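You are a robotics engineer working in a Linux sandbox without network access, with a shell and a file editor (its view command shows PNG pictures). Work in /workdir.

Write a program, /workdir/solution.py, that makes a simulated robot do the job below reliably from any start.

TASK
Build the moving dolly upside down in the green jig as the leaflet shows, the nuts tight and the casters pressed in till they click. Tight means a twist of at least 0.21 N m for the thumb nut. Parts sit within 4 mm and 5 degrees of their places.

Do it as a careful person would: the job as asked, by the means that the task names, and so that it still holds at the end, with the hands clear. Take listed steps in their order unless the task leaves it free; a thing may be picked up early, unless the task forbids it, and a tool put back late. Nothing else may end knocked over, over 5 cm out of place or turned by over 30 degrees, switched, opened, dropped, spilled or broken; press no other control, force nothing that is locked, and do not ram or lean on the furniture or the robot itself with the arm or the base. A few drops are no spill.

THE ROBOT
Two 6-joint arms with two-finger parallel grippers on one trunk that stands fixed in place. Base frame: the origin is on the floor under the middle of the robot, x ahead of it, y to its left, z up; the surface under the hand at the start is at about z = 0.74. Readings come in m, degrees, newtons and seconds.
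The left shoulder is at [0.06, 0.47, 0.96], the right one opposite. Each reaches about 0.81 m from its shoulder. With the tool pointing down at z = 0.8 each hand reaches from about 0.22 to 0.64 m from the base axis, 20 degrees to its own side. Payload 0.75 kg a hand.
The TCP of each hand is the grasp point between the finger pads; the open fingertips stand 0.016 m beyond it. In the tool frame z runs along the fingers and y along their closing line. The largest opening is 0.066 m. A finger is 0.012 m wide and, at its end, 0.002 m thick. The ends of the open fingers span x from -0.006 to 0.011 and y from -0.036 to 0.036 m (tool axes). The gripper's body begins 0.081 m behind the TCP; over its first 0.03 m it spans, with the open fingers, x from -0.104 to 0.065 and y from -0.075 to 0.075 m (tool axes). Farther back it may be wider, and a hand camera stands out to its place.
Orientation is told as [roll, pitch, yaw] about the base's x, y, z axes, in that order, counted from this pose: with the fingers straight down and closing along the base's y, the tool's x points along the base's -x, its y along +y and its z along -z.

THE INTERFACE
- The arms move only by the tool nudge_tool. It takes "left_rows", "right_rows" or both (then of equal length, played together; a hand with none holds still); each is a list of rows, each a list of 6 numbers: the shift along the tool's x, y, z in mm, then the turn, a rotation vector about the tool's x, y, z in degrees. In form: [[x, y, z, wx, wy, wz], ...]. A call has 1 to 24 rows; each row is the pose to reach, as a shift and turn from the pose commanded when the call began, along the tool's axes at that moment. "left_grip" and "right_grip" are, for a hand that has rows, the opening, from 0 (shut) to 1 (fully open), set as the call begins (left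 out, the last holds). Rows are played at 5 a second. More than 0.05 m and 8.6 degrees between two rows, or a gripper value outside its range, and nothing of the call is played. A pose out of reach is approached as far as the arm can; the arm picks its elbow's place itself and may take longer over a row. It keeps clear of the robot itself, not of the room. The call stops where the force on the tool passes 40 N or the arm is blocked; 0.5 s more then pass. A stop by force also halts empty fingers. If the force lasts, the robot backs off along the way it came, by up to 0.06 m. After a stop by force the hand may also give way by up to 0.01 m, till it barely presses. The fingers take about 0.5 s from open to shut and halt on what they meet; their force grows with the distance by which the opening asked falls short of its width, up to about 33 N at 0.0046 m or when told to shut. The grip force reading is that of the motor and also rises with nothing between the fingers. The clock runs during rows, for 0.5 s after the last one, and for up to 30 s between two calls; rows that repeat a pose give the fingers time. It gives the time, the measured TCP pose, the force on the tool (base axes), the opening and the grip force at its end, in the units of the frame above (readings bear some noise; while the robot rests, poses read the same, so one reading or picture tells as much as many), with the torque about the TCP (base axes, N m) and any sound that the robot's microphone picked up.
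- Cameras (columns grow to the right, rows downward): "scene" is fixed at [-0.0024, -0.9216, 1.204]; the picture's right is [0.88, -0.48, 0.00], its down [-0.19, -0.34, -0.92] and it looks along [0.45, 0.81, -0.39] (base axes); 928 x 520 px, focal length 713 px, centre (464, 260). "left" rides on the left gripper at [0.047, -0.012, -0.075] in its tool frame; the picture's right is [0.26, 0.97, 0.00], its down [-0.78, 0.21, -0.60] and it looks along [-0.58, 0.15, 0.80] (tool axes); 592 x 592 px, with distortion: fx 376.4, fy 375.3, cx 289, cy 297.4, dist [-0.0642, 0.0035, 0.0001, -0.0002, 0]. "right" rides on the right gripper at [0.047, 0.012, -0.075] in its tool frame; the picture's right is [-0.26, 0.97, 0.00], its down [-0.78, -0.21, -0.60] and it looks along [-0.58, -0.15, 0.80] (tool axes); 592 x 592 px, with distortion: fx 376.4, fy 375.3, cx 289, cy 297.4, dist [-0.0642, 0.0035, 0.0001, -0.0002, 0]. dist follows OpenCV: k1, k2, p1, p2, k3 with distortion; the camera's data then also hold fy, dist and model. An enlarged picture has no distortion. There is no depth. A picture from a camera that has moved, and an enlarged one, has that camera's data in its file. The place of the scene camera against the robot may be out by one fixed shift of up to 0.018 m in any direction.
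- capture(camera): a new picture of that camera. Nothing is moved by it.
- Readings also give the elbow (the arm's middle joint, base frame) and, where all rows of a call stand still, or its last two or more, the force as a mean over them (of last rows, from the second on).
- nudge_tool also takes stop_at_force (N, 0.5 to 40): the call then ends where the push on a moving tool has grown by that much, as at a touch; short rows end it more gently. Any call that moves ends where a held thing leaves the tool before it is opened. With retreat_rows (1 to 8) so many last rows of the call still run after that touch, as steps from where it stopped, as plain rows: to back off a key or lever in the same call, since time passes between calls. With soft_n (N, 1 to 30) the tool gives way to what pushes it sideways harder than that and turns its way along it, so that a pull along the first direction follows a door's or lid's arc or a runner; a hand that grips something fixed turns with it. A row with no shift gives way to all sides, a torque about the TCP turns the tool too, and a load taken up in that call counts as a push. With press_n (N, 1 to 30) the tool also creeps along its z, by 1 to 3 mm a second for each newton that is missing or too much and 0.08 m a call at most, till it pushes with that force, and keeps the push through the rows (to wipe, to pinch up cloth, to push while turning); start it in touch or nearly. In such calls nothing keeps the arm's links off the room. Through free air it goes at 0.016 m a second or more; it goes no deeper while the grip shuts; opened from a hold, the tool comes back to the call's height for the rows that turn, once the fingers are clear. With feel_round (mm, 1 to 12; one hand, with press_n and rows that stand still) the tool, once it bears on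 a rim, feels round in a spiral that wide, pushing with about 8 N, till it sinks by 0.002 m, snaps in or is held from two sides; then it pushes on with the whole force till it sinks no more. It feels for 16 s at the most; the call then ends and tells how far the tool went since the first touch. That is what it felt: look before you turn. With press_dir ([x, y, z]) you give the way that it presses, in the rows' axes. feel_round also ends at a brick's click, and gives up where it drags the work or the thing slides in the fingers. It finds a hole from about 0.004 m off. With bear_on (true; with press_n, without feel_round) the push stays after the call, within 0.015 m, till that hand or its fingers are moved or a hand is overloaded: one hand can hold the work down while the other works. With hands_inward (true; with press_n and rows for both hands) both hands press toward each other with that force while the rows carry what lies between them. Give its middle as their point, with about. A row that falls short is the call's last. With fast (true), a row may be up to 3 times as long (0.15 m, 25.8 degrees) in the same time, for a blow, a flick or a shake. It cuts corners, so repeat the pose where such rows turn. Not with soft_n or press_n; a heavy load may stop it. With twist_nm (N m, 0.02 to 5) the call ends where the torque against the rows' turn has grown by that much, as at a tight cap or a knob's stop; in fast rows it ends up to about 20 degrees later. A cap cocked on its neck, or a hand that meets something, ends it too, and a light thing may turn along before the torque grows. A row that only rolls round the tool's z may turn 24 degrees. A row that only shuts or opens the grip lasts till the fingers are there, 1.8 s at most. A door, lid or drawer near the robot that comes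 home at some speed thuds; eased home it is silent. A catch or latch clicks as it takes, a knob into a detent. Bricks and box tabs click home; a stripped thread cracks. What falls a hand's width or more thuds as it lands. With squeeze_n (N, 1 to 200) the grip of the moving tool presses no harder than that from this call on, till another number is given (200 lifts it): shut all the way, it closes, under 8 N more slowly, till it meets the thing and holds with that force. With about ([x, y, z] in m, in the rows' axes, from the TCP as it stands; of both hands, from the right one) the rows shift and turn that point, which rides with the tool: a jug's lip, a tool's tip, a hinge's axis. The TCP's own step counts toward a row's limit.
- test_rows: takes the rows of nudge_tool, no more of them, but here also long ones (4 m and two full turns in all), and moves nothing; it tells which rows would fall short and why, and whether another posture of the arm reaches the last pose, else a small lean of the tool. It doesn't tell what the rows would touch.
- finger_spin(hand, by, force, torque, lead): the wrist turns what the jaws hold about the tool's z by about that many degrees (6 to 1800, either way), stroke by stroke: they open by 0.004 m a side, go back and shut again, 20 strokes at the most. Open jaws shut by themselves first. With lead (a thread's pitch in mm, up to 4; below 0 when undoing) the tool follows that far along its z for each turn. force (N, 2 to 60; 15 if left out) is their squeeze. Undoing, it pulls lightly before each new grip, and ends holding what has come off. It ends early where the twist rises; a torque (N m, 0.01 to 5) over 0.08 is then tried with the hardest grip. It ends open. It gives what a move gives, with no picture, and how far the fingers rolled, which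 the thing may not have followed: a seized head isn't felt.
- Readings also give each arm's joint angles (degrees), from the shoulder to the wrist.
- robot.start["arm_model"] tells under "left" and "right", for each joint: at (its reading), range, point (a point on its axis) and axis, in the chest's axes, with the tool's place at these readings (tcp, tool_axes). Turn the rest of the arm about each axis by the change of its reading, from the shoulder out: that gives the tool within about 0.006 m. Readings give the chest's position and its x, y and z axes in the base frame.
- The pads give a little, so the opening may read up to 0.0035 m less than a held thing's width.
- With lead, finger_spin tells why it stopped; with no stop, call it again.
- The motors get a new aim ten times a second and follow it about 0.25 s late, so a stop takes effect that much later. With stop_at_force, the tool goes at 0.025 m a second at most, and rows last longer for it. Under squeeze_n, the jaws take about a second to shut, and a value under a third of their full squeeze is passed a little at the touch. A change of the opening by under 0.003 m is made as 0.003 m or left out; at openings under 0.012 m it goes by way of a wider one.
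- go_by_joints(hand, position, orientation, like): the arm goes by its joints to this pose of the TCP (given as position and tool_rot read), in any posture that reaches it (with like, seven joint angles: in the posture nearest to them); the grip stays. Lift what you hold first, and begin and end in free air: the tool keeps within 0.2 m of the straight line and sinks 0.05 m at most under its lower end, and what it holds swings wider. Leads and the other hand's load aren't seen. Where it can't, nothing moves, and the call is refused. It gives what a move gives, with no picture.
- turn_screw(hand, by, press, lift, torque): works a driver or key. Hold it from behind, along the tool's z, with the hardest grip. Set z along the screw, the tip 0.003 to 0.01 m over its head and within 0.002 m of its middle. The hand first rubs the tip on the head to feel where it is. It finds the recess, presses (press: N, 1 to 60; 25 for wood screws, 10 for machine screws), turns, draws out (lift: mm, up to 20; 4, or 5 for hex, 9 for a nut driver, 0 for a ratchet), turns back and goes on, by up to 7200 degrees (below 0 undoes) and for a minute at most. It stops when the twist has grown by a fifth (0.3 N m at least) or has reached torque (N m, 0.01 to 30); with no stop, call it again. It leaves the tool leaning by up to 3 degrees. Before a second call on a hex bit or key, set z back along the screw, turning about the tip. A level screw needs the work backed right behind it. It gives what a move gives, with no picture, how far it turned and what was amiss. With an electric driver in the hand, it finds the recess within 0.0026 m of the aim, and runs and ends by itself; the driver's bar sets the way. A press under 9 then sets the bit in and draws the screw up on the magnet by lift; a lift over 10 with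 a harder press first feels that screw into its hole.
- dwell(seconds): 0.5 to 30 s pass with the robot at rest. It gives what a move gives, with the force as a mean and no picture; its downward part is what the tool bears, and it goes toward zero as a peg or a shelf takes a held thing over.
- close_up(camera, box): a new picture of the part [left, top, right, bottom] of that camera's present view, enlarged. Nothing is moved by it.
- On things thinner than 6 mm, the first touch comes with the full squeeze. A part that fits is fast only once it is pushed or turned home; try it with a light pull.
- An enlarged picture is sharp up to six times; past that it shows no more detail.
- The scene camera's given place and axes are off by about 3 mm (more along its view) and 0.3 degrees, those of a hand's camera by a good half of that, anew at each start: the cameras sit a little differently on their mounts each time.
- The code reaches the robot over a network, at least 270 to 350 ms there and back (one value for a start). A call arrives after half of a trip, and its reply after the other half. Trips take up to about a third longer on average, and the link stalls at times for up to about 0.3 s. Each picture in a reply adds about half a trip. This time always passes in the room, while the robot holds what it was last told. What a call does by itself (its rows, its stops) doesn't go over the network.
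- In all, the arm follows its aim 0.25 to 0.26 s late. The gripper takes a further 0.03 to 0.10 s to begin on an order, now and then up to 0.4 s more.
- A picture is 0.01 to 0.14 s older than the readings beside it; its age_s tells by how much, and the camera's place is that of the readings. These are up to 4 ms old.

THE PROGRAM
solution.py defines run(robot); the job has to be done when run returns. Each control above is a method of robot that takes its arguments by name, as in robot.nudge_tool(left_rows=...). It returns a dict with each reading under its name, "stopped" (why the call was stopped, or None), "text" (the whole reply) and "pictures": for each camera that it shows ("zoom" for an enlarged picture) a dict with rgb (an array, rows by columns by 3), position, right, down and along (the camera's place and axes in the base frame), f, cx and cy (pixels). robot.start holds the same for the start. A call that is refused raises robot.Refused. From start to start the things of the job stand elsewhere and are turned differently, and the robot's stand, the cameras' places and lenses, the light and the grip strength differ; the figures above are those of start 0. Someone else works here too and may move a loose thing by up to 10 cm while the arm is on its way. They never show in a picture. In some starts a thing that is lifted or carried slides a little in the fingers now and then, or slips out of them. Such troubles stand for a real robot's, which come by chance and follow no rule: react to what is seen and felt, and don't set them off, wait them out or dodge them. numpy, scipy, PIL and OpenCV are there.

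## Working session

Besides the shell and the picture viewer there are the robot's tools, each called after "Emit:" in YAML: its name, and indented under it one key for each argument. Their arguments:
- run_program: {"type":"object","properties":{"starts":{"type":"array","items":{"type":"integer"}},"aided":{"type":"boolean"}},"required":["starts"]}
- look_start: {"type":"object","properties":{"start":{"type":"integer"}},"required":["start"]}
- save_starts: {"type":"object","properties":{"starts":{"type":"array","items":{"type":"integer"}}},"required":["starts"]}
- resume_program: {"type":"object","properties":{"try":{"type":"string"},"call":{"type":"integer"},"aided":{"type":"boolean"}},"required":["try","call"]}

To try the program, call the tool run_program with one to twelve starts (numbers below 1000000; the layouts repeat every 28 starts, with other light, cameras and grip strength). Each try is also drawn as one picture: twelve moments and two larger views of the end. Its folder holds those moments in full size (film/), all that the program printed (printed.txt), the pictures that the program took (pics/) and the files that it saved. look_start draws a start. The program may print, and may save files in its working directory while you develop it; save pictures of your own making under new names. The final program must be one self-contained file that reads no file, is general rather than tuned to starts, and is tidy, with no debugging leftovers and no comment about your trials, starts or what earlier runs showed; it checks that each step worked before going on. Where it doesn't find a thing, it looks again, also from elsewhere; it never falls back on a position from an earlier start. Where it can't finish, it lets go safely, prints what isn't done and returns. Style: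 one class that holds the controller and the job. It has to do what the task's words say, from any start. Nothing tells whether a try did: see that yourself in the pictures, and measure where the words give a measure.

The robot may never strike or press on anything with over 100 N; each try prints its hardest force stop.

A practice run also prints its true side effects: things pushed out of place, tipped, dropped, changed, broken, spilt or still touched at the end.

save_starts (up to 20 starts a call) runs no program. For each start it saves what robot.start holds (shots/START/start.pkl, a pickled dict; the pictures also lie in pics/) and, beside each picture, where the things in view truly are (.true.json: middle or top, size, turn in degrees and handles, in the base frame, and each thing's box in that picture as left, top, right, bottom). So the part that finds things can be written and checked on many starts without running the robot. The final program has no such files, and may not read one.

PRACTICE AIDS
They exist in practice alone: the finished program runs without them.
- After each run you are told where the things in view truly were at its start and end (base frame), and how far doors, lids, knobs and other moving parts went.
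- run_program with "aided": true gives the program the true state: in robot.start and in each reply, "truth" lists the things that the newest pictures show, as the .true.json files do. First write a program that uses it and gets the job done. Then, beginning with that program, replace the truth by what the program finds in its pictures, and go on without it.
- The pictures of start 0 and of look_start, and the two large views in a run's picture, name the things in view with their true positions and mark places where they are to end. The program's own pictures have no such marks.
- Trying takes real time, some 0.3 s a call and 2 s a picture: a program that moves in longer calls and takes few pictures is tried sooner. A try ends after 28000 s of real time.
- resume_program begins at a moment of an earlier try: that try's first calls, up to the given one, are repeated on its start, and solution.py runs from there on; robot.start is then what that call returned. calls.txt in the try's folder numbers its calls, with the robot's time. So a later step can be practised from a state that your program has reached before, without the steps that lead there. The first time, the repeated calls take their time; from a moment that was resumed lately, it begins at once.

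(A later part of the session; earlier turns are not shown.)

```bash
cd /workdir; cat dev/src/d_arm.py; cat dev/harness.py
```

```text
# ---------------------------------------------------------------- arms

UPPER_ARM, FOREARM, HAND = np.hypot(60, 300), 300.0, 199.7
CRANK = np.arctan2(60, 300)
TOOL_AXES = np.array([[0.0, 0, 1], [0, 1, 0], [-1, 0, 0]])
LOWEST = rad([-120, -80, 14, -130, 14, -166])
HIGHEST = rad([120, 67, 160, 130, 119, 166])
FRICTION = rad([0.27, 0.75, 0.48, 0.12, 0.1, 0.33])


def forward(joints, longer=(0, 0)):
    """The tool's pose from the shoulder."""
    q = np.moveaxis(joints, -1, 0)
    out = (UPPER_ARM + longer[0]) * np.sin(q[1] + CRANK) + (FOREARM + longer[1]) * np.sin(q[1] + q[2])
    up = (UPPER_ARM + longer[0]) * np.cos(q[1] + CRANK) + (FOREARM + longer[1]) * np.cos(q[1] + q[2])
    axes = about(Z, q[0]) @ about(Y, q[1] + q[2] - np.pi / 2) @ about(X, q[3]) @ about(Y, q[4])
    axes = axes @ about(X, q[5]) @ TOOL_AXES
    return pose(np.stack([out * np.cos(q[0]), out * np.sin(q[0]), up], -1) + HAND * axes[..., 2], axes)


def backward(frame, longer=(0, 0)):
    """The joints for a pose from the shoulder, with the elbow up and the wrist bent forward."""
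    wrist = frame[..., :3, 3] - HAND * frame[..., :3, 2]
    upper, fore = UPPER_ARM + longer[0], FOREARM + longer[1]
    span = np.clip(norm(wrist, axis=-1), 20, upper + fore - 0.01)
    bearing = np.arctan2(wrist[..., 1], wrist[..., 0])
    slant = np.arctan2(norm(wrist[..., :2], axis=-1), wrist[..., 2])
    shoulder = slant - np.arccos((upper ** 2 + span ** 2 - fore ** 2) / (2 * upper * span)) - CRANK
    forearm = slant + np.arccos((fore ** 2 + span ** 2 - upper ** 2) / (2 * fore * span))
    rest = about(Y, np.pi / 2 - forearm) @ about(Z, -bearing) @ frame[..., :3, :3] @ TOOL_AXES.T
    return np.stack([bearing, shoulder, forearm - shoulder, np.arctan2(rest[..., 1, 0], -rest[..., 2, 0]),
                     np.arccos(np.clip(rest[..., 0, 0], -1, 1)),
                     np.arctan2(rest[..., 0, 1], rest[..., 0, 2])], -1)


def levers(joints):
    """How strongly the arm's weight pulls on each joint, from -1 to 1."""
    q = np.moveaxis(joints, -1, 0)
    level, slope = np.sin(q[1] + q[2]), -np.cos(q[1] + q[2])
    roll = -level * np.sin(q[3]) * np.sin(q[4])
    pitch = level * np.cos(q[3]) * np.cos(q[4]) - slope * np.sin(q[4])
    return np.stack([0 * level, (np.sin(q[1] + CRANK) + level) / 2, level, roll, pitch, 0 * level], -1)


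def sag(joints):
    return levers(joints) * rad([0, 1.3, 0.6, 0.55, 0.45, 0])


def strain(joints):
    """A cost for postures near the ends of the arm's reach; infinite beyond them."""
    margin = np.minimum(joints - LOWEST, HIGHEST - joints)
    cost = (np.maximum(0, 1 - margin / rad([10, 5, 42, 30, 12, 15])) ** 2 * [1, 1, 12, 2, 2, 1]).sum(-1)
    return np.where((margin > 0).all(-1), cost, np.inf)


# An arm's errors: place and turn of its shoulder, joint offsets, bending under its own weight,
# link lengths, and place and turn of its camera.
ERROR_SPREAD = np.r_[200, 200, 40, rad([0.4, 0.4, 20]), rad([0.01, 1, 1, 3, 3, 3]),
                     rad([0.01, 0.5, 0.5, 0.3, 0.3, 0.01]), 1, 1, 0.6, 0.6, 0.6, rad([0.2, 0.2, 0.2])]


def shoulder_frame(arm, errors):
    return moved(pose(arm.shoulder), errors[:6])


def camera_frame(arm, joints, errors=None):
    errors = arm.errors if errors is None else errors
    true = joints + errors[6:12] + errors[12:18] * levers(joints)
    return shoulder_frame(arm, errors) @ forward(true, errors[18:20]) @ moved(inverse(arm.fingers), errors[20:])


def tool_frame(arm, joints):
    """Where the fingers truly are when the joints read so."""
    return camera_frame(arm, joints) @ arm.fingers


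def joints_for(arm, frame):
    """What the joints read when the fingers truly are at this pose."""
    errors = arm.errors
    flange = inverse(shoulder_frame(arm, errors)) @ frame @ inverse(moved(inverse(arm.fingers), errors[20:]) @ arm.fingers)
    joints = backward(flange, errors[18:20]) - errors[6:12]
    return joints - errors[12:18] * levers(joints)


def adjust(arm):
    """Fits the arm's errors to all its sightings of things whose place is known."""
    joints = np.array([s.joints for s in arm.sightings])
    relative = np.array([s.relative for s in arm.sightings])
    wanted = np.array([s.frame for s in arm.sightings])
    scales = np.array([s.scale for s in arm.sightings])

    def misses(errors):
        return (scales @ step_to(camera_frame(arm, joints, errors) @ relative, wanted)[..., None]).ravel()

    for _ in range(5):
        miss, rates = misses(arm.errors), slopes(misses, arm.errors, 1e-4 * ERROR_SPREAD)
        weight = np.repeat(1 / (1 + (miss.reshape(-1, 6) ** 2).sum(1) / 30), 6)
        weight = np.maximum(weight, 1.0 if _ < 2 else 0.0)
        matrix = rates.T @ (rates * weight[:, None]) + np.diag(ERROR_SPREAD ** -2)
        arm.errors = arm.errors - np.linalg.solve(matrix, rates.T @ (weight * miss) + arm.errors / ERROR_SPREAD ** 2)
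    arm.doubt = inverse(matrix)
    return np.sqrt((misses(arm.errors).reshape(-1, 6) ** 2).mean(1))


# ---------------------------------------------------------------- room

GAPS = (0, 1, 2, 4, 6, 9, 14, 20)


def relief(things):
    """The height of the things over each square millimetre of the table, widened by each gap."""
    height = np.zeros(CELLS, np.float32)
    for thing in things:
        for body in thing.form.bodies:
            corners = carry(thing.frame, body.corners)[:, :2] - CORNER
            low = np.clip(np.floor(corners.min(0)), 0, CELLS).astype(int)
            high = np.clip(np.ceil(corners.max(0)) + 1, 0, CELLS).astype(int)
            x, y = np.arange(low[0], high[0])[:, None] + CORNER[0], np.arange(low[1], high[1]) + CORNER[1]
            top = np.full((len(x), len(y)), np.inf, np.float32)
            bottom = -top
            for a, b, c, d in body.planes @ inverse(thing.frame):
                level = -(a * x + b * y + d - 0.2) / (c if abs(c) > 1e-4 else 1e-4)
                top, bottom = (np.minimum(top, level), bottom) if c > -1e-4 else (top, np.maximum(bottom, level))
            patch = height[low[0]:high[0], low[1]:high[1]]
            patch[:] = np.maximum(patch, np.where(top >= bottom, top, 0))
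    layers = [height.astype(np.float16)]
    for widen in np.diff(GAPS):
        height = cv2.dilate(height, cv2.getStructuringElement(cv2.MORPH_ELLIPSE, (2 * widen + 1,) * 2))
        layers.append(height.astype(np.float16))
    return np.stack(layers, -1)


def clearance(room, points):
    """About how far each point is from the relief, up to the widest gap; below zero inside it."""
    cell = np.clip(np.rint(points[..., :2] - CORNER), 0, np.array(CELLS) - 1).astype(int)
    over = points[..., 2:].astype(np.float32) - room[cell[..., 0], cell[..., 1]]
    gaps = np.float32(np.r_[0, GAPS[:-1]])
    distance = np.minimum(np.hypot(gaps, np.maximum(over, 0)).min(-1), GAPS[-1])
    return np.where(over[..., 0] < 0, over[..., 0], distance)


def hand_shape():
    """Points on the shut gripper, the way each moves as it opens, and the extra room each needs."""
    points, ways = [], []
    for side in (-1, 1):
        blade = finger_blade(side, 0).edges
        fine, coarse = wire(blade, 4), wire(blade, 11)
        points += [fine[fine[:, 2] > -4], coarse[coarse[:, 2] <= -4], wire(finger_root(side, 0).edges, 24)]
        ways += [np.tile(side * Y / 2, (sum(map(len, points[-3:])), 1))]
    for body in (block(64, 152, -112, -81), block(26, 44, -96, -63, (58, 0)), block(84, 66, -165, -108, (-72, 0)),
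                 block(56, 56, -235, -112)):
        points.append(np.r_[wire(body.edges, 26), skin(body, 34)[0]])
        ways.append(0 * points[-1])
    points = np.vstack(points)
    return points, np.vstack(ways), np.clip(-points[:, 2] / 20, 0, 4)


HAND_POINTS, HAND_WAYS, HAND_SPARE = hand_shape()


def hand_gap(room, tools, openings):
    """The least clearance of the gripper at each of some poses."""
    openings, gaps = np.broadcast_to(openings, len(tools)), [[]]
    for first in range(0, len(tools), 400):
        points = HAND_POINTS + HAND_WAYS * openings[first:first + 400, None, None]
        gaps.append((clearance(room, carry(tools[first:first + 400], points)) - HAND_SPARE).min(1))
    return np.concatenate(gaps)


def resting_height(room, form, frame):
    """The level on which a shape would rest if it were lowered, or None if it would not lie steady."""
    points = carry(frame, np.r_[form.points, form.hull])
    cell = np.clip(np.rint(points[:, :2] - CORNER), 0, np.array(CELLS) - 1).astype(int)
    under, around = room[cell[:, 0], cell[:, 1], 0], room[cell[:, 0], cell[:, 1], 5]
    level = float(around.max())
    local = (points - points.mean(0)) @ frame[:3, :3] if form.size > 100 else points - points.mean(0)
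    borne = local[under > level - 0.7, :2] / np.abs(local[:, :2]).max(0)
    steady = all((borne * sign > 0.45).all(1).any() for sign in ([1, 1], [1, -1], [-1, 1], [-1, -1]))
    return level if steady and (form.size > 100 or under.min() > level - 0.7) else None


# ---------------------------------------------------------------- grips

TIP = np.array([3.0, 0, 16])
DOWN = np.diag([-1.0, 1, -1])


def grip_set(rows):
    """Grips from rows of (fingertips' middle, tool axes, width, cost) in a thing's own frame."""
    tips, axes, widths, costs = (np.array(column, float) for column in zip(*rows))
    return SimpleNamespace(poses=pose(tips, axes) @ pose(-TIP), widths=widths, costs=costs)


def leaning(lean, roll=0):
    return about(X, rad(roll)) @ about(Y, rad(lean)) @ DOWN


def bar_grips(width, offsets):
    return grip_set([([x, 0, z], leaning(lean, roll), width, (x / 25) ** 2 + (lean / 45) ** 2 + (roll / 7) ** 2 + (z - 7) / 3)
                     for x in offsets for z in (7, 11) for lean in range(-50, 51, 10) for roll in (-12, -6, 0, 6, 12)])


def disc_grips(width, depth):
    return grip_set([([-2 * np.cos(rad(lean)), 0, 0] + leaning(lean)[:, 2] * depth, leaning(lean), width, (lean / 25) ** 2)
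                     for lean in range(-50, 51, 5)])


def caster_grips():
    rows = [([4, 0, 17], leaning(lean), 27, (lean / 40) ** 2) for lean in range(-60, 61, 10)]
    return grip_set(rows + [(tip, axes * [-1, -1, 1], width, cost) for tip, axes, width, cost in rows])


GRIPS = {"slat": bar_grips(40, (-40, -20, 0, 20, 40)), "rail": bar_grips(56, (-30, -15, 0, 15, 30)),
         "board": bar_grips(50, (-30, -15, 0, 15, 30)), "washer": disc_grips(26, 3), "nut": disc_grips(28.5, 3),
         "caster": caster_grips()}
SYMMETRY = {kind: pose(np.zeros(3), about(Z, np.arange(count) * 2 * np.pi / count))
            for kind, count in (("slat", 2), ("rail", 2), ("board", 2), ("washer", 24), ("nut", 24), ("caster", 1))}


def efforts(arm, room, frames, poses, widths, limit=14):
    """For each frame of a thing and each grip, how awkward it is for an arm; infinite if impossible."""
    tools = frames[:, None] @ poses
    cost = np.full(tools.shape[:2], np.inf)
    likely = (tools[..., 2, 2] < -0.25) & (np.abs(tools[..., 2, 1]) < 0.75)
    if likely.any():
        cost[likely] = strain(joints_for(arm, tools[likely]))
    likely = cost < limit
    gaps = hand_gap(room, tools[likely], np.broadcast_to(np.minimum(widths + 7, 66), cost.shape)[likely])
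    cost[likely] += np.where(gaps > 0.5, np.maximum(5 - gaps, 0) ** 2 / 3, np.inf)
    return np.where(likely, cost, np.inf)


import os
os.environ.setdefault('OPENBLAS_NUM_THREADS','1')
import sys,pickle,time,traceback
import job
from job import *
np.set_printoptions(precision=2,suppress=True,linewidth=200)
def fmt(w):
    if isinstance(w,(float,np.floating)): return '%.2f'%w
    if isinstance(w,np.ndarray):
        if w.shape==(4,4): return '<%.1f %.1f %.1f | %.1f %.1f %.1f>'%(*w[:3,3],*Rotation.from_matrix(w[:3,:3]).as_euler('xyz',degrees=True))
        if w.shape==(6,): return '[%.1f %.1f %.1f | %.2f %.2f %.2f]'%(*w[:3],*np.degrees(w[3:]))
    return str(w)
class Dev(Builder):
    def __init__(s,robot):
        s.f=open('log.txt','w',buffering=1); s.n=0; s.t0=time.process_time(); s.calls=[]
        super().__init__(robot)
    def note(s,*w): print('%4d %6.1f c%.0f'%(s.n,s.reading['t'],time.process_time()-s.t0),*[fmt(x) for x in w],file=s.f)
    def call(s,control,**k):
        r=super().call(control,**k); s.n+=1
        s.calls.append((s.n,control,k,{a:b for a,b in r.items() if a!='pictures'}))
        for l in r.get('text','').split('\n'):
            if control!='capture' and not l.startswith(('t:','left_','right_','chest','left joints','right joints')) and l.strip(): s.note('  >>',control,l[:300])
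        return r
    def send(s,arm,commands,grip=None,**k):
        r=super().send(arm,commands,grip,**k); s.moves=getattr(s,'moves',[]); s.moves.append((s.n,arm.name,np.array(commands),s.joints(arm))); return r
    def look(s,arm):
        v=super().look(arm); v.n=s.n
        pickle.dump(dict(jpg=cv2.imencode('.png',v.rgb)[1],joints=v.joints,opening=v.opening,arm=v.arm,frame=v.frame,focal=v.focal,fingers=arm.fingers,table=v.table),open('v%04d.pkl'%s.n,'wb'))
        return v
    def mark(s,label):
        st={k:v for k,v in vars(s).items() if k not in('robot','f','calls','rooms','reading','t0')}
        os.makedirs('/workdir/ck',exist_ok=True)
        pickle.dump(st,open('/workdir/ck/%s.pkl'%s.key(s.reading),'wb')); s.note('MARK',label,'call',s.n); print('MARK',label,s.n) if s.loud else 0
    loud=False
    @staticmethod
    def key(r): return '%.1f_%.2f_%.2f'%(r['t'],r['left_position'][0],r['right_position'][1])
    @classmethod
    def open(c,robot):
        import glob
        if robot.start['t']<1: return c(robot),False
        s=c.__new__(c); s.robot=robot; s.reading=robot.start; s.f=open('log.txt','w',buffering=1); s.t0=time.process_time(); s.calls=[]; s.rooms=[]
        def d(f):
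            t,a,b=map(float,os.path.basename(f)[:-4].split('_')); return abs(t-robot.start['t'])+300*abs(a-robot.start['left_position'][0])+300*abs(b-robot.start['right_position'][1])
        f=min(glob.glob('/workdir/ck/*.pkl'),key=d); vars(s).update(pickle.load(open(f,'rb'))); s.note('resumed',f,d(f))
        for t in s.things:
            if t.kind in FORMS: t.form=FORMS[t.kind]
        return s,True
    def dump(s):
        pickle.dump(s.calls,open('calls.pkl','wb')); pickle.dump(s.arms,open('arms.pkl','wb')); pickle.dump(getattr(s,'moves',[]),open('moves.pkl','wb'))
def load_view(f,arm=None):
    d=pickle.load(open(f,'rb')); rgb=cv2.imdecode(d['jpg'],1)
    if not hasattr(load_view,'out'):
        load_view.out=develop(pickle.load(open('/workdir/shots/0/start.pkl','rb'))['pictures']['right']).outside
    v=SimpleNamespace(rgb=rgb,tone=np.uint8(cv2.GaussianBlur(15.7*np.sqrt(rgb.astype(np.float32)+8),(0,0),0.6)),focal=d['focal'],lens=np.array([[d['focal'],0,320],[0,d['focal'],320],[0,0,1]]),outside=load_view.out,odds={},frame=d['frame'],joints=d['joints'],opening=d['opening'],arm=d['arm'],n=int(f[-8:-4]))
    a=arm or SimpleNamespace(fingers=d['fingers'])
    bodies=[part(side,v.opening) for part in (finger_blade,finger_root) for side in (-1,1)]
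    v.blind=v.outside|silhouette(seen_from(v,inverse(a.fingers)),[b.corners for b in bodies],4)
    if arm: v.frame=camera_frame(arm,v.joints)
    v.table=d.get('table',table_colour(v))
    if v.table is None: v.table=np.log([135,115,100])
    return v
def overlay(v,items,scale=1,crop=None,blind=True):
    im=v.rgb.copy()
    if blind: im[v.blind]=im[v.blind]//2+np.uint8([0,0,60])
    x0=y0=0
    if crop is not None:
        x0,y0,w=[int(c) for c in crop]; im=cv2.warpAffine(im,np.float32([[1,0,-x0],[0,1,-y0]]),(w,w))
    im=cv2.resize(im,None,fx=scale,fy=scale,interpolation=cv2.INTER_CUBIC if scale>=1 else cv2.INTER_AREA)
    for k,(form,frame) in enumerate(items):
        for p in outline(v,form,frame,step=max(1.5,4/scale)).pixels:
            cv2.circle(im,tuple(int(x) for x in((p-[x0,y0]+.5)*scale-.5)*16),10,(255,0,255) if k%2==0 else (0,255,255),-1,cv2.LINE_AA,4)
    if hasattr(v,'n'): cv2.putText(im,str(v.n),(3,14),0,.45,(255,255,0))
    return im
def sheet(ims,cols,out='/workdir/m.png'):
    h=max(i.shape[0] for i in ims); w=max(i.shape[1] for i in ims); S=np.zeros((h*((len(ims)+cols-1)//cols),w*min(cols,len(ims)),3),np.uint8)
    for k,i in enumerate(ims): S[k//cols*h:k//cols*h+i.shape[0],k%cols*w:k%cols*w+i.shape[1]]=i if i.ndim==3 else i[...,None]
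    cv2.imwrite(out,S[...,::-1])
def sharp(form,frame,v,others=(),sig=1.0):
    o=outline(v,form,frame,others,2.5); off,w=nearby_edges(v,o,4)
    return np.array([(w*np.exp(-off**2/2/sig**2)).max(1,initial=0).sum(),len(off)])
def tune(make,par,views,frames,keys,spread,steps=(1,.5,.25),others=None,priors=None):
    par=dict(par); others=others or [()]*len(views); priors=priors or list(frames)
    for st in steps:
        form=make(**par); frames=[fit(form,T,[v],spread,o,prior=P,reaches=(5,3),slack=0).frame for v,T,o,P in zip(views,frames,others,priors)]
        for k in keys:
            def sc(x):
                form=make(**{**par,k:x}); s=sum(sharp(form,T,v,o,max(1,st*1.5)) for v,T,o in zip(views,frames,others)); return s[0]/s[1]**.7
            xs=par[k]+st*np.array([0,-1,1,-2,2]); S=[sc(x) for x in xs]; par[k]=round(float(xs[np.argmax(S)]),2)
        print(par,round(max(S),3),flush=True)
    return par,frames
def tune2(make,par,groups,keys,spread,reaches=(8,6,4,3,3),slack=.5):
    """groups: list of [frame, prior, views, others]; make returns list of parts"""
    par=dict(par); P=len(keys)
    def pts(par): return np.vstack([p.corners if p.planes is not None else p.edges[:,:3] for p in make(**par)])
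    for reach in reaches:
        form=shape(make(**par),10); C=pts(par); dC=np.stack([(pts({**par,k:par[k]+.01})-C)/.01 for k in keys],-1)
        E=form.edges; ia=norm(E[:,None,:3]-C,axis=2).argmin(1); ib=norm(E[:,None,3:6]-C,axis=2).argmin(1)
        H=np.eye(P)*1.0; g=np.zeros(P); Q=[]
        for G in groups:
            f=fit(form,G[0],G[2],spread,G[3],prior=G[1],reaches=(reach,),slack=slack); G[0]=T=f.frame; Q.append(f.quality)
            n=P+6+2*len(G[2]); h=np.zeros((n,n)); b=np.zeros(n); h[P:P+6,P:P+6]=4*inverse(spread); b[P:P+6]=h[P:P+6,P:P+6]@step_to(G[1],T)
            for k,v in enumerate(G[2]):
                h[P+6+2*k:P+8+2*k,P+6+2*k:P+8+2*k]=np.eye(2)*4/(slack*v.focal/norm(v.frame[:3,3]-T[:3,3])+1e-3)**2
                o=outline(v,form,T,G[3],2.5)
                if len(o.points)<5: continue
                off,w=nearby_edges(v,o,reach+2); w=w*np.exp(-.5*(off/(reach/2.2))**2); W=w.sum(1); r=(w*off).sum(1)/(W+1e-9); W=W/(W+.15)
                run=E[:,3:6]-E[:,:3]; s=np.clip(((o.points[:,None]-E[:,:3])*run).sum(2)/(run*run).sum(1),0,1); e=norm(E[:,:3]+s[...,None]*run-o.points[:,None],axis=2).argmin(1); s=s[np.arange(len(e)),e][:,None,None]
                wd=carry(T,o.points); rate=((project(v,wd+.01*np.eye(3)[:,None])-o.pixels)*o.across).sum(2).T*100
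                J=np.zeros((len(e),n)); J[:,:P]=np.einsum('ni,nip->np',rate@T[:3,:3],(1-s)*dC[ia[e]]+s*dC[ib[e]]); J[:,P:P+6]=np.c_[rate,np.cross(wd-T[:3,3],rate)]; J[:,P+6+2*k:P+8+2*k]=o.across
                h+=J.T@(J*W[:,None]); b+=J.T@(W*r)
            S=h[:P,P:]@inverse(h[P:,P:]); H+=h[:P,:P]-S@h[P:,:P]; g+=b[:P]-S@b[P:]
        d=np.linalg.solve(H,g)*1.3
        for k,x in zip(keys,d): par[k]=round(float(par[k]+x),2)
    print({k:par[k] for k in keys},'q',np.round(Q,2),flush=True)
    return par
def run_views(run):
    arms={x.name:x for x in pickle.load(open(f'/workdir/runs/{run}/arms.pkl','rb'))}
    import glob
    return [load_view(f,arms[pickle.load(open(f,'rb'))['arm']]) for f in sorted(glob.glob(f'/workdir/runs/{run}/v*.pkl'))]
def truth(n,off=(445,-77,740)):
    import json,glob
    seen={}
    for f in glob.glob(f'/workdir/shots/{n%28}/pics/*.true.json'):
        for t in json.load(open(f))['things']: seen[tuple(t['centre'])]=SimpleNamespace(name=t['name'],p=np.array(t['centre'])*1000-off,yaw=t['yaw'],tilt=t['tilt'])
    return list(seen.values())
def near_views(V,p,dmax=330,r=0):
    return [v for v in V if norm(v.frame[:3,3]-p)<dmax and (p-v.frame[:3,3])@v.frame[:3,2]>30 and (np.abs(project(v,p)-320)<290+r).all() and (r or not lookup(v.blind,project(v,p)))]
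def crop(v,p,size,items,px=280,blind=False):
    w=size*v.focal/((p-v.frame[:3,3])@v.frame[:3,2]); c=project(v,p); w=max(int(w),8); return overlay(v,items,px/w,(c[0]-w/2,c[1]-w/2,w),blind)
```

```bash
cd /workdir; sed -n 1,420p dev/src/e_class.py
```

```text
COUNTS = {"board": 2, "rack": 1, "rail": 2, "slat": 1, "holder": 1, "caster": 4, "nut": 4, "washer": 4}


class Trouble(Exception):
    """A step did not go as planned."""


class Builder:
    """Drives both arms and builds the dolly."""

    def __init__(self, robot):
        self.robot = robot
        self.reading = robot.start
        self.dice = np.random.default_rng(0)
        self.things, self.rooms = [], []
        self.arms = [self.new_arm("right", -1), self.new_arm("left", 1)]
        self.right, self.left = self.arms

    def note(self, *words):
        pass

    # ------------------------------------------------------------ readings and motion

    def new_arm(self, name, side):
        start = self.robot.start
        base = 1000 * (np.array(start["arm_model"][name]["point"][1]) + start["chest position"])
        arm = SimpleNamespace(name=name, side=side, base=base, shoulder=base - [450, 0, 740],
                              errors=np.zeros(len(ERROR_SPREAD)), doubt=np.diag(ERROR_SPREAD ** 2),
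                              sightings=[], sent=None, way=np.zeros(6), trim=np.zeros(6), held=None, aim=None,
                              table=np.log([135, 115, 100]))
        arm.mount = inverse(pose(base) @ forward(self.joints(arm))) @ camera_reading(start["pictures"][name])
        arm.fingers = inverse(arm.mount)
        return arm

    def call(self, control, **arguments):
        reply = getattr(self.robot, control)(**arguments)
        if "left_position" in reply:
            self.reading = reply
        return reply

    def joints(self, arm):
        """The arm's joints, from their own readings and from the finer reading of the tool."""
        coarse = rad(self.reading[arm.name + "_joint angles"])[[0, 1, 3, 4, 5, 6]]
        coarse[[0, 3, 5]] *= -arm.side
        axes = Rotation.from_euler("xyz", self.reading[arm.name + "_tool_rot"], degrees=True).as_matrix()
        tool = pose(1000 * np.array(self.reading[arm.name + "_position"]) - arm.base, axes * [-1, 1, -1])
        return self.refine(coarse, tool)

    @staticmethod
    def refine(joints, tool):
        weight = 1 / np.r_[[0.12] * 3, rad([0.04] * 3)]

        def miss(q):
            return weight * step_to(forward(q), tool)

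        rates = slopes(miss, joints, [1e-5] * 6)
        return joints - np.linalg.solve(rates.T @ rates + np.eye(6) / rad(0.15) ** 2, rates.T @ miss(joints))

    def tool(self, arm):
        return tool_frame(arm, self.joints(arm))

    def opening(self, arm):
        return 1000 * self.reading[arm.name + "_width"]

    def anchor(self, arm):
        """Tells the arm outright to stay where it is, so that its command is known again."""
        joints = self.joints(arm)
        arm.sent = joints - sag(joints)
        frame, like = forward(arm.sent), np.degrees(arm.sent)
        like[[0, 3, 5]] *= -arm.side
        angles = Rotation.from_matrix(frame[:3, :3] * [-1, 1, -1]).as_euler("xyz", degrees=True)
        self.call("go_by_joints", hand=arm.name, position=((frame[:3, 3] + arm.base) / 1000).tolist(),
                  orientation=angles.tolist(), like=np.insert(like, 2, 0).tolist())

    def send(self, arm, commands, grip=None, **options):
        """Plays joint commands as rows. Returns the last reply."""
        if grip is not None:
            options[arm.name + "_grip"] = float(np.clip(grip / 66, 0, 1))
        rows = []
        for command in commands:
            last = rows[-1] if rows else arm.sent
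            step = step_to(forward(command), forward(last))
            parts = int(max(norm(step[:3]) / 46, norm(step[3:]) / rad(8))) + 1
            rows += list(np.linspace(last, command, parts + 1)[1:])
        for first in range(0, len(rows), 24):
            batch = np.array(rows[first:first + 24])
            relative = inverse(forward(arm.sent)) @ forward(batch)
            options[arm.name + "_rows"] = np.c_[relative[:, :3, 3], np.degrees(turn_vector(relative[:, :3, :3]))].tolist()
            reply = self.call("nudge_tool", **options)
            arm.sent = batch[-1]
            if reply["stopped"] or "out of reach" in reply["text"]:
                self.anchor(arm)
                raise Trouble(f"the {arm.name} arm was stopped: {reply['stopped'] or 'out of reach'}")
        return reply

    def play(self, arm, path, grip=None, rest=1, **options):
        """Moves through postures, leading each joint by its sag and friction."""
        commands, extreme = [], self.joints(arm)
        for joints in path:
            change = joints - extreme
            onward = (change * arm.way > 0) | (np.abs(change) > rad(0.05))
            arm.way, extreme = np.where(onward, np.sign(change), arm.way), np.where(onward, joints, extreme)
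            commands.append(joints - sag(joints) + 0.8 * FRICTION * arm.way + arm.trim)
        commands, arm.aim = np.array(commands), path[-1]
        commands[:, 2] = np.maximum(commands[:, 2], CRANK + rad(3))
        return self.send(arm, np.r_[commands, commands[[-1] * rest]], grip, **options)

    def glide(self, arm, frame, stride=8.0, grip=None, **options):
        """Moves the tool along a straight line."""
        start = self.tool(arm)
        step = step_to(frame, start)
        count = int(max(norm(step[:3]), 200 * norm(step[3:])) / stride) + 1
        frames = moved(start, np.arange(1, count + 1)[:, None] / count * step)
        return self.play(arm, joints_for(arm, frames), grip, **options)

    def settle(self, arm, frame, points=TIP[None], tolerance=0.6, tries=5):
        """Corrects the arm until points that ride with the tool are in place. Returns their miss."""
        for left in range(tries, -1, -1):
            miss = norm((carry(frame, points) - carry(self.tool(arm), points)) * [1, 1, 0.5], axis=1).max()
            self.note("settle", step_to(frame, self.tool(arm)), miss)
            if miss < tolerance or not left:
                return miss
            arm.trim = arm.trim + 0.7 * (arm.aim - self.joints(arm))
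            self.play(arm, [joints_for(arm, frame)])

    def room(self, *without):
        """The relief of all that stands on the table."""
        things = [thing for thing in self.things if not any(thing is other for other in without + tuple(arm.held for arm in self.arms))]
        key = [(id(thing), thing.frame.tobytes()) for thing in things]
        self.rooms = [entry for entry in self.rooms if entry[0] != key][-1:] + [
            next((entry for entry in self.rooms if entry[0] == key), None) or (key, relief(things))]
        return self.rooms[-1][1]

    def gaps(self, arm, tools, opening):
        """The clearance of the hand, and of what it holds, at each pose."""
        room = self.room()
        gaps = hand_gap(room, tools, opening)
        if arm.held:
            gaps = np.minimum(gaps, clearance(room, carry(tools @ arm.inside, arm.held.form.hull)).min(1))
        return gaps

    def go(self, arm, goal, grip=None):
        """Moves to a posture by a way that clears the room."""
        start, opening = self.joints(arm), max(grip or 0, self.opening(arm))
        count = int(np.abs(goal - start).max() / rad(2)) + 3
        line = tool_frame(arm, np.linspace(start, goal, count))
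        points = HAND_POINTS + opening * HAND_WAYS
        if arm.held:
            points = np.r_[points, carry(arm.inside, arm.held.form.hull)]
        lowest = carry(line, points)[..., 2].min(1)
        inward = unit((arm.shoulder + arm.errors[:3] - line[:, :3, 3]) * [1, 1, 0])
        bulge = np.sin(np.linspace(0, np.pi, count))[:, None].clip(0) ** 0.5 * inward
        wanted = min(15, self.gaps(arm, line[[0, -1]], opening).min() - 1)
        best = -np.inf, None
        for floor, pull in ((0, 0), (45, 0), (75, 0), (75, 60), (105, 0), (105, 70), (145, 0), (145, 70), (145, 140), (210, 120)):
            high = shifted(line, np.maximum(floor - lowest, 0)[:, None] * Z + pull * bulge)
            way = np.r_[[start], np.clip(joints_for(arm, high), LOWEST, HIGHEST), [goal]]
            fine = self.paced(arm, way, 7)
            gaps = self.gaps(arm, tool_frame(arm, fine), opening)
            spare = (gaps - np.minimum(15, wanted + 2 * np.minimum(np.arange(len(fine)), np.arange(len(fine))[::-1]))).min()
            if spare > best[0] + 1:
                best = spare, way, gaps.min()
            if spare >= 0:
                break
        if best[2] < min(wanted, 2):
            raise Trouble(f"the {arm.name} arm has no clear way")
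        arm.trim = np.zeros(6)
        self.play(arm, self.paced(arm, best[1], 28 if arm.held else 38), grip)

    @staticmethod
    def paced(arm, way, stride):
        """Postures along a way, a row apart, starting and ending gently."""
        frames = tool_frame(arm, way)
        steps = step_to(frames[1:], frames[:-1])
        effort = np.maximum(norm(steps[:, :3], axis=1), 290 * norm(steps[:, 3:], axis=1))
        effort = np.maximum(effort, 200 * np.abs(np.diff(way, axis=0)).max(1)) + 1e-6
        done = np.r_[0, np.cumsum(effort)]
        speed = np.ones(int(done[-1] / stride) + 2)
        speed[[0, -1]] = 0.5
        marks = np.cumsum(speed) / speed.sum() * done[-1]
        return np.stack([np.interp(marks, done, column) for column in way.T], 1)

    # ------------------------------------------------------------ looking

    def look(self, arm):
        picture = self.call("capture", camera=arm.name)["pictures"][arm.name]
        view = develop(picture)
        flange = pose(-arm.base) @ camera_reading(picture) @ inverse(arm.mount)
        view.joints, view.opening, view.arm = self.refine(self.joints(arm), flange), self.opening(arm), arm.name
        self.mount_view(arm, view)
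        colour = table_colour(view)
        view.table = arm.table = arm.table if colour is None else colour
        return view

    @staticmethod
    def mount_view(arm, view):
        """Gives a view its place and masks the fingers."""
        bodies = [part(side, view.opening) for part in (finger_blade, finger_root) for side in (-1, 1)]
        margin = 3 if arm.sightings else 14
        view.blind = view.outside | silhouette(seen_from(view, inverse(arm.fingers)), [b.corners for b in bodies], margin)
        view.frame = camera_frame(arm, view.joints)

    def vantage(self, arm, target, distance, along=-Z, roll=None):
        """A posture, clear of everything, from which the camera shows the target between the fingertips and the top."""
        count, along = 2000, unit(np.asarray(along, float))
        sight = unit(along + 0.5 * self.dice.standard_normal((count, 3)) * self.dice.random((count, 1)))
        farther = 1 + 0.6 * self.dice.random(count) ** 3
        axes = about(sight, self.dice.uniform(-np.pi, np.pi, count)) @ swing(unit(np.array([0, -0.33, 1])), sight)
        tools = pose(target - distance * farther[:, None] * sight, axes) @ arm.fingers
        joints = joints_for(arm, tools)
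        cost = strain(joints) + 12 * (1 - sight @ along) + 5 * farther + 0.3 * np.abs(joints - self.joints(arm)).max(1)
        if roll is not None:
            cost += 2 * (joints[:, 5] - roll) ** 2
        for group in np.array_split(np.argsort(cost), 10):
            good = group[(self.gaps(arm, tools[group], 66) > 15) & (cost[group] < 40)]
            if len(good):
                return joints[good[0]]
        raise Trouble(f"the {arm.name} arm cannot get a view")

    def view_of(self, arm, target, distance, along=-Z, roll=None):
        self.go(arm, self.vantage(arm, np.asarray(target, float), distance, along, roll), None if arm.held else 66)
        return self.look(arm)

    def park(self, arm):
        rest = rad([10 * arm.side, -35, 125, 0, 85, 0])
        if np.abs(self.joints(arm) - rest).max() > rad(5):
            self.go(arm, rest)

    def use(self, arm):
        """Gets the other arm out of the way."""
        self.park(self.left if arm is self.right else self.right)

    def sight_jig(self, arm, view):
        """Finds the jig in a view and corrects the arm's errors by it. Returns whether it did."""
        def apparent(errors):
            return step_to(view.frame @ inverse(camera_frame(arm, view.joints, errors)), np.eye(4))

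        rates = slopes(apparent, arm.errors, 1e-4 * ERROR_SPREAD)
        spread = rates @ arm.doubt @ rates.T + loose(1.5, 1.5, 0.2, 0.2)
        frame = np.eye(4)
        if np.trace(spread[:3, :3]) > 30:
            frame = search(JIG, frame, [view], spread, colour_maps(JIG, [view]), rounds=14, count=240)
        found = fit(JIG, frame, [view], spread, prior=np.eye(4), reaches=(14, 9, 5, 3), slack=0)
        self.note("jig", found.quality, found.count, step_to(frame, np.eye(4)), step_to(found.frame, np.eye(4)))
        if found.quality < 0.45 or found.count < 150:
            return False
        noise = inverse(found.information / 3 + 1e-3 * inverse(spread)) + loose(0.3, 0.3, 0.05, 0.05)
        arm.sightings.append(SimpleNamespace(joints=view.joints, relative=inverse(view.frame) @ found.frame,
                                             frame=np.eye(4), scale=np.linalg.cholesky(inverse(noise)).T))
        self.note("adjust", adjust(arm))
        return True

    def sight_fingers(self, arm, views):
        """Finds where the fingers are from the camera: they alone stay dark in all views."""
        blades = shape([finger_blade(side, views[0].opening) for side in (-1, 1)], 20)
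        blades.edges = blades.edges[blades.edges[:, [2, 5]].max(1) > 0]
        view = seen_from(views[0], arm.mount)
        view.tone, view.blind = np.minimum(np.max([v.tone for v in views], 0), 175), view.outside
        found = fit(blades, np.eye(4), [view], loose(2, 2, 0.1, 0.1), reaches=(28, 16, 8, 4), slack=0)
        self.note("fingers", found.quality, found.frame)
        arm.fingers = inverse(arm.mount) @ found.frame
        adjust(arm)

    def calibrate(self, arm):
        """Looks at the jig from many postures to learn the arm's errors. Returns the views."""
        self.use(arm)
        views = []
        for x, y, distance, lean, roll in ((0, 20, 400, (0.3, 0), 0), (0, 0, 330, (0.1, 0.3), 50), (0, 40, 260, (0.5, 0.3), -60),
                                           (-30, 80, 240, (0.3, -0.3), -130), (0, 0, 300, (0, 0), 140), (40, 60, 220, (0.1, 0.5), 90),
                                           (-40, 60, 230, (0.7, 0.7), 0), (0, -60, 260, (-0.2, 0.6), -100)):
            along = [lean[0], -arm.side * lean[1], -1]
            views.append(self.view_of(arm, [x, y * arm.side, 0], distance, along, rad(roll) * arm.side))
            self.sight_jig(arm, views[-1])
        if len(arm.sightings) < 5:
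            raise Trouble(f"the {arm.name} camera does not find the jig")
        self.sight_fingers(arm, views)
        for view in views:
            self.mount_view(arm, view)
        return views

    # ------------------------------------------------------------ finding things

    def add(self, kind, frame, form=None):
        self.things.append(SimpleNamespace(kind=kind, form=form or FORMS[kind], frame=frame, home=None, score=1.0))
        return self.things[-1]

    def forget(self, thing):
        self.things = [other for other in self.things if other is not thing]

    def visible(self, *without):
        """The things that can hide others."""
        return [thing for thing in self.things if thing.kind in FORMS and thing.kind != "leaflet"
                and not any(thing is other for other in without)]

    def survey(self):
        """Calibrates both arms and finds everything on the table."""
        unknown = self.add("unknown", np.eye(4), shape([block(720, 1200, 0, 75, (70, 0)), solid(
            [[x, y, z] for y in (-300, 300) for x, z in ((190, 0), (335, 290), (460, 290), (460, 0))])], 200))
        self.add("neighbour", np.eye(4), shape([block(800, 120, 0, 90, (70, 600)), block(800, 60, 0, 200, (70, 640))], 200))
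        self.add("jig", np.eye(4))
        for arm in self.arms:
            self.anchor(arm)
        views = self.calibrate(self.right)
        views.append(self.view_of(self.right, [280, -40, 90], 400, [1, 0.2, -0.8]))
        for x, y in ((150, 0), (-120, -120), (-110, -340), (50, -380), (220, -400), (220, -250), (60, -230)):
            views.append(self.view_of(self.right, [x, y, 0], 320))
        between = pose(self.left.base - self.right.base)
        self.left.errors[:6] = step_to(shoulder_frame(self.right, self.right.errors) @ between, pose(self.left.shoulder))
        self.left.doubt[:6, :6] = loose(20, 15, 0.5, 2)
        views += self.calibrate(self.left)[:4]
        for x, y in ((-90, 250), (110, 250), (110, 430), (-90, 430)):
            views.append(self.view_of(self.left, [x, y, 0], 340))
        self.forget(unknown)
        leaflet = find_leaflet(views)
        self.note("leaflet", leaflet.frame, leaflet.quality)
        self.add("leaflet", leaflet.frame)
        self.table = table_top(views) & (self.room(*self.visible())[::PLAN_STEP, ::PLAN_STEP, 0] <= 0)
        self.area = cv2.dilate(np.uint8(self.table), np.ones((7, 7), np.uint8)) > 0
        for kind, count in COUNTS.items():
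            for found in sightings(kind, views, self.area, (0,), self.visible(), count)[:count]:
                if found.score > 0.15:
                    self.add(kind, found.frame).score = found.score
                    self.note(kind, found.frame, found.score)

    def refit(self, thing, views, spread, reaches=(9, 5, 3)):
        """Fits a thing to some views near where it is thought to be."""
        near = [other for other in self.visible(thing) if touching(other, thing.frame[:3, 3], thing.form.size + 80)]
        found = fit(thing.form, thing.frame, views, spread, near, reaches=reaches, slack=0.7 * (len(views) > 1))
        self.note("refit", thing.kind, found.quality, found.count, found.frame, step_to(found.frame, thing.frame))
        return found

    # ------------------------------------------------------------ handling

    def choose(self, thing, goals, stations=None):
        """The arm, the tool's pose and the grip's width for the next move of a thing, and where that move ends."""
        grips, turns, room = GRIPS[thing.kind], SYMMETRY[thing.kind], self.room(thing)

        def table(arm, frames, chosen):
            cost = efforts(arm, room, (frames[:, None] @ turns).reshape(-1, 4, 4), grips.poses[chosen], grips.widths[chosen])
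            return cost.reshape(len(frames), len(turns), -1)

        every = np.arange(len(grips.costs))
        here = [table(arm, thing.frame[None], every)[0] + grips.costs for arm in self.arms]
        there = [2 * table(arm, goals, every).min((0, 1)) + grips.costs for arm in self.arms]
        plans = [((first + last).min(), arm, first + last, goals) for arm, first, last in zip(self.arms, here, there)]
        if stations is not None and min(plan[0] for plan in plans) > 7:
            stations = stations()
            onward = np.full(len(stations), np.inf)
            for arm, last in zip(self.arms, there):
                chosen = np.argsort(last)[:24]
                if np.isfinite(last.min()) and len(stations):
                    onward = np.minimum(onward, (table(arm, stations, chosen).min(1) + last[chosen]).min(1))
            useful = np.argsort(onward)[:min(60, np.isfinite(onward).sum())]
            for arm, first in zip(self.arms, here):
                chosen = np.argsort(first.min(0))[:40]
                if np.isfinite(first.min()) and len(useful):
                    rest = table(arm, stations[useful], chosen).min(1) + onward[useful, None] + 5
                    total = np.full(first.shape, np.inf)
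                    total[:, chosen] = first[:, chosen] + rest.min(0)
                    best = (first[:, chosen].min(0) + rest).min(1).argmin()
                    plans.append((total.min(), arm, total, stations[useful[[best]]]))
        cost, arm, total, ends = min(plans, key=lambda plan: plan[0])
        self.note("plans", np.array([plan[0] for plan in plans]))
        if not np.isfinite(cost):
            raise Trouble(f"no arm can take the {thing.kind} where it has to go")
        way, grip = np.unravel_index(total.argmin(), total.shape)
        return arm, turns[way] @ grips.poses[grip], grips.widths[grip], ends

    def parking(self, thing):
        """Poses in which a thing can be set down for a while."""
        room, frames = self.room(thing), []
        inner = cv2.erode(np.uint8(self.table), np.ones((13, 13), np.uint8)) > 0
        long = thing.form.size > 100
        for x in range(-160, 181, 20):
            for y in range(-420, 401, 20):
                for yaw in (0, np.pi / 2) if long else (0,):
                    frame = pose([x, y, -thing.form.corners[:, 2].min()], about(Z, yaw))
                    cells = ((carry(frame, thing.form.corners)[:, :2] - CORNER) / PLAN_STEP).astype(int)
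                    if inner[tuple(np.clip(cells, 0, np.array(inner.shape) - 1).T)].all():
                        level = resting_height(room, thing.form, frame)
                        if level is not None and (level < 1 or level > 30):
                            frames.append(shifted(frame, level * Z))
        return np.array(frames).reshape(-1, 4, 4)

    def jaw_gap(self, thing, tool, width):
        """The opening that leaves as much room outside the fingers as inside."""
        openings = np.minimum(width + np.array([5, 7, 10, 14]), 66)
        outside = hand_gap(self.room(thing), np.tile(tool, (4, 1, 1)), openings)
        return openings[np.argmax(np.minimum((openings - width) / 2, outside + 1 + (outside > 3.5) * 9))]

    def pick(self, arm, thing, grip, width):
        """Takes a thing, lifts it and measures how it sits in the fingers."""
        self.use(arm)
        tool = thing.frame @ grip
        up = unit(Z - tool[2, 1] * tool[:3, 1])
        low = top_of(thing) - spot(tool, TIP)[2] if thing.form.size < 100 else 14
        high = next((h for h in range(int(low) + 25, 130, 10) if self.gaps(arm, shifted(tool, h * up)[None], 66)[0] > 8), 130)
        self.go(arm, joints_for(arm, shifted(tool, high * up)), 66)
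        found = self.refit(thing, [self.look(arm)], loose(2, 0.5, 0.7, 2))
        if found.quality < 0.42:
            raise Trouble(f"the {thing.kind} is not where it was")
        thing.frame = found.frame
        tool = thing.frame @ grip
        opening = self.jaw_gap(thing, tool, width)
        self.glide(arm, shifted(tool, (low + 5) * up), grip=opening)
        self.settle(arm, shifted(tool, (low + 5) * up), tolerance=1.3, tries=3)
        self.glide(arm, tool, 5)
        self.settle(arm, tool, tolerance=0.9, tries=3)
        self.grip(arm, 0)
        self.note("closed", self.opening(arm), self.reading[arm.name + "_gripper_force"], step_to(tool, self.tool(arm)))
        arm.held, arm.inside, arm.width = thing, inverse(self.tool(arm)) @ thing.frame, width
        if not self.holding(arm):
            arm.held = None
            self.grip(arm, opening)
            self.glide(arm, shifted(tool, high * up))
            raise Trouble(f"the fingers missed the {thing.kind}")
        self.glide(arm, shifted(tool, 30 * up), 5)
        self.check_hold(arm)

    def grip(self, arm, opening, **options):
```

```bash
cd /workdir; sed -n 420,500p dev/src/e_class.py; cat dev/mk.py; python3 dev/mk.py
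```

```text
    def grip(self, arm, opening, **options):
        self.send(arm, [arm.sent] * 2, opening, **options)

    def holding(self, arm):
        return arm.width - 6 < self.opening(arm) < arm.width + 5

    def check_hold(self, arm):
        """Measures how the held thing sits in the fingers. Returns the view."""
        thing = arm.held
        view = self.look(arm)
        tool = view.frame @ arm.fingers
        thing.frame = tool @ arm.inside
        found = fit(thing.form, thing.frame, [view], loose(2, 2, 3, 2), reaches=(14, 9, 5, 3), slack=0)
        self.note("held", thing.kind, self.opening(arm), found.quality, found.count, found.frame, step_to(found.frame, thing.frame))
        if not self.holding(arm) or found.quality < 0.35:
            arm.held = None
            raise Trouble(f"the {thing.kind} has slipped")
        thing.frame, arm.inside = found.frame, inverse(tool) @ found.frame
        return view

    def bring(self, arm, goals, height):
        """Carries the held thing to some height above the easiest of its goals. Returns that goal."""
        frames = (goals[:, None] @ SYMMETRY[arm.held.kind]).reshape(-1, 4, 4)
        cost = efforts(arm, self.room(), frames, inverse(arm.inside)[None], np.array([arm.width]), 30)[:, 0]
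        cost += 0.05 * np.abs(joints_for(arm, frames @ inverse(arm.inside)) - self.joints(arm)).max(1)
        self.note("bring", cost.min(), frames[cost.argmin()])
        if not np.isfinite(cost.min()):
            raise Trouble(f"the {arm.held.kind} cannot be brought to its place in this grip")
        goal = frames[cost.argmin()]
        self.go(arm, joints_for(arm, shifted(goal, height * Z) @ inverse(arm.inside)))
        return goal

    def let_go(self, arm):
        """Opens the fingers and lifts them clear."""
        thing, tool = arm.held, self.tool(arm)
        thing.frame, arm.held = tool @ arm.inside, None
        self.grip(arm, self.jaw_gap(thing, tool, arm.width))
        up = unit(Z - tool[2, 1] * tool[:3, 1])
        self.glide(arm, shifted(tool, (min(top_of(thing) - spot(tool, TIP)[2], 60) + 25) * up))

    def set_down(self, arm, goals):
        goal = self.bring(arm, goals, 25)
        self.check_hold(arm)
        self.glide(arm, shifted(goal, 5 * Z) @ inverse(arm.inside))
        self.settle(arm, shifted(goal, 5 * Z) @ inverse(arm.inside), tolerance=1.5, tries=2)
        self.glide(arm, shifted(goal, -2 * Z) @ inverse(arm.inside), 3)
        self.let_go(arm)

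    def fetch(self, thing, goals):
        """Gets a thing into a hand that can take it to one of the goals, by way of a stop if need be."""
        for _ in range(4):
            arm, grip, width, ends = self.choose(thing, goals, lambda: self.parking(thing))
            self.note("fetch", thing.kind, arm.name, grip, ends[0])
            self.pick(arm, thing, grip, width)
            if ends is goals:
                return arm
            self.set_down(arm, ends)
        raise Trouble(f"the {thing.kind} does not get within reach")

    def lower_in(self, arm, goal, depth, points):
        """Lowers the held thing into its place; it meets its guides at some depth above it."""
        points = carry(arm.inside, np.array(points, float))
        for attempt in range(8):
            self.glide(arm, shifted(goal, (depth + 3) * Z) @ inverse(arm.inside))
            self.settle(arm, shifted(goal, (depth + 3) * Z) @ inverse(arm.inside), points, 0.6, 6)
            self.glide(arm, shifted(goal, (depth - 6) * Z) @ inverse(arm.inside), 2)
            miss = step_to(self.tool(arm) @ arm.inside, goal)
            self.note("lowered", miss, np.array(self.reading[arm.name + "_ft_force"]))
            if miss[2] < depth - 3:
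                self.glide(arm, shifted(goal, -3 * Z) @ inverse(arm.inside), 4)
                self.note("bottom", step_to(self.tool(arm) @ arm.inside, goal), np.array(self.reading[arm.name + "_ft_force"]))
                return
            self.check_hold(arm)
        raise Trouble(f"the {arm.held.kind} does not go in")
import glob
open('/workdir/dev/job.py','w').write(''.join(open(f).read() for f in sorted(glob.glob('/workdir/dev/src/[a-z]_*.py'))))
```

Emit:
run_program:
  starts: [1,2]

```text
start 1: the program ran to its end; ended at 243 s after 139 calls; force stops 0; side effects: dolly rail0 is still touched; picture: runs/012_start1/film.png
truly, at the start (base frame, m): middle slat middle [0.625, -0.126, 0.759], turned -3.0 degrees; carpeted rail middle [0.379, -0.32, 0.767], turned -90.0 degrees; long board middle [0.495, 0.145, 0.749], turned 1.0 degrees; carpeted rail middle [0.514, 0.36, 0.767], turned 51.0 degrees; long board middle [0.473, 0.223, 0.749], turned 2.0 degrees; washer middle [0.36, -0.493, 0.757], turned -90.0 degrees; washer middle [0.42, -0.493, 0.757], turned -90.0 degrees; washer middle [0.48, -0.493, 0.757], turned -90.0 degrees; washer middle [0.524, -0.495, 0.753], turned -90.0 degrees; thumb nut middle [0.63, -0.283, 0.747], turned -17.0 degrees; caster middle [0.545, -0.293, 0.755], turned -92.0 degrees; thumb nut middle [0.429, -0.443, 0.747], turned 120.0 degrees; caster middle [0.284, -0.465, 0.755], turned -34.0 degrees; thumb nut middle [0.62, -0.494, 0.747], turned 113.0 degrees; caster middle [0.622, -0.389, 0.755], turned -4.0 degrees; thumb nut middle [0.533, -0.454, 0.747], turned 163.0 degrees
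truly, at the end (base frame, m): middle slat middle [0.625, -0.126, 0.759], turned -3.0 degrees; carpeted rail middle [0.445, -0.176, 0.787], turned -90.0 degrees; long board middle [0.495, 0.145, 0.749], turned 1.0 degrees; carpeted rail middle [0.514, 0.36, 0.767], turned 51.0 degrees; long board middle [0.473, 0.223, 0.749], turned 2.0 degrees; washer middle [0.36, -0.493, 0.757], turned -90.0 degrees; washer middle [0.42, -0.493, 0.757], turned -90.0 degrees; washer middle [0.48, -0.493, 0.757], turned -90.0 degrees; washer middle [0.524, -0.495, 0.753], turned -90.0 degrees; thumb nut middle [0.63, -0.283, 0.747], turned -17.0 degrees; caster middle [0.545, -0.293, 0.755], turned -92.0 degrees; thumb nut middle [0.429, -0.443, 0.747], turned 120.0 degrees; caster middle [0.284, -0.465, 0.755], turned -34.0 degrees; thumb nut middle [0.62, -0.494, 0.747], turned 113.0 degrees; caster middle [0.622, -0.389, 0.755], turned -4.0 degrees; thumb nut middle [0.533, -0.454, 0.747], turned 163.0 degrees
the rail does not go in

start 2: the program ran to its end; ended at 404 s after 238 calls; force stops 0; side effects: dolly rail1 is still touched; picture: runs/012_start2/film.png
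truly, at the start (base frame, m): middle slat middle [0.628, -0.096, 0.759], turned -177.0 degrees; carpeted rail middle [0.387, -0.32, 0.767], turned -83.0 degrees; long board middle [0.419, 0.115, 0.749], turned 179.0 degrees; carpeted rail middle [0.43, 0.383, 0.767], turned -108.0 degrees; long board middle [0.581, 0.245, 0.749], turned -11.0 degrees; washer middle [0.36, -0.493, 0.757], turned -90.0 degrees; washer middle [0.42, -0.491, 0.757], turned -88.0 degrees; washer middle [0.48, -0.493, 0.757], turned -90.0 degrees; washer middle [0.54, -0.493, 0.757], turned -90.0 degrees; thumb nut middle [0.625, -0.325, 0.747], turned 60.0 degrees; caster middle [0.292, -0.237, 0.755], turned 155.0 degrees; thumb nut middle [0.636, -0.251, 0.747], turned -74.0 degrees; caster middle [0.278, -0.423, 0.755], turned 162.0 degrees; thumb nut middle [0.529, -0.336, 0.747], turned 64.0 degrees; caster middle [0.594, -0.447, 0.755], turned 49.0 degrees; thumb nut middle [0.713, -0.507, 0.747], turned -4.0 degrees
truly, at the end (base frame, m): middle slat middle [0.444, -0.077, 0.775], turned -90.0 degrees; carpeted rail middle [0.446, -0.177, 0.779], turned -90.0 degrees; long board middle [0.419, 0.115, 0.749], turned 179.0 degrees; carpeted rail middle [0.448, 0.022, 0.787], turned 90.0 degrees; long board middle [0.581, 0.245, 0.749], turned -11.0 degrees; washer middle [0.36, -0.493, 0.757], turned -90.0 degrees; washer middle [0.42, -0.491, 0.757], turned -88.0 degrees; washer middle [0.48, -0.493, 0.757], turned -90.0 degrees; washer middle [0.54, -0.493, 0.757], turned -90.0 degrees; thumb nut middle [0.625, -0.325, 0.747], turned 60.0 degrees; caster middle [0.292, -0.237, 0.755], turned 155.0 degrees; thumb nut middle [0.636, -0.251, 0.747], turned -74.0 degrees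; caster middle [0.278, -0.423, 0.755], turned 162.0 degrees; thumb nut middle [0.529, -0.336, 0.747], turned 64.0 degrees; caster middle [0.594, -0.447, 0.755], turned 49.0 degrees; thumb nut middle [0.713, -0.507, 0.747], turned -4.0 degrees
the rail does not go in
```

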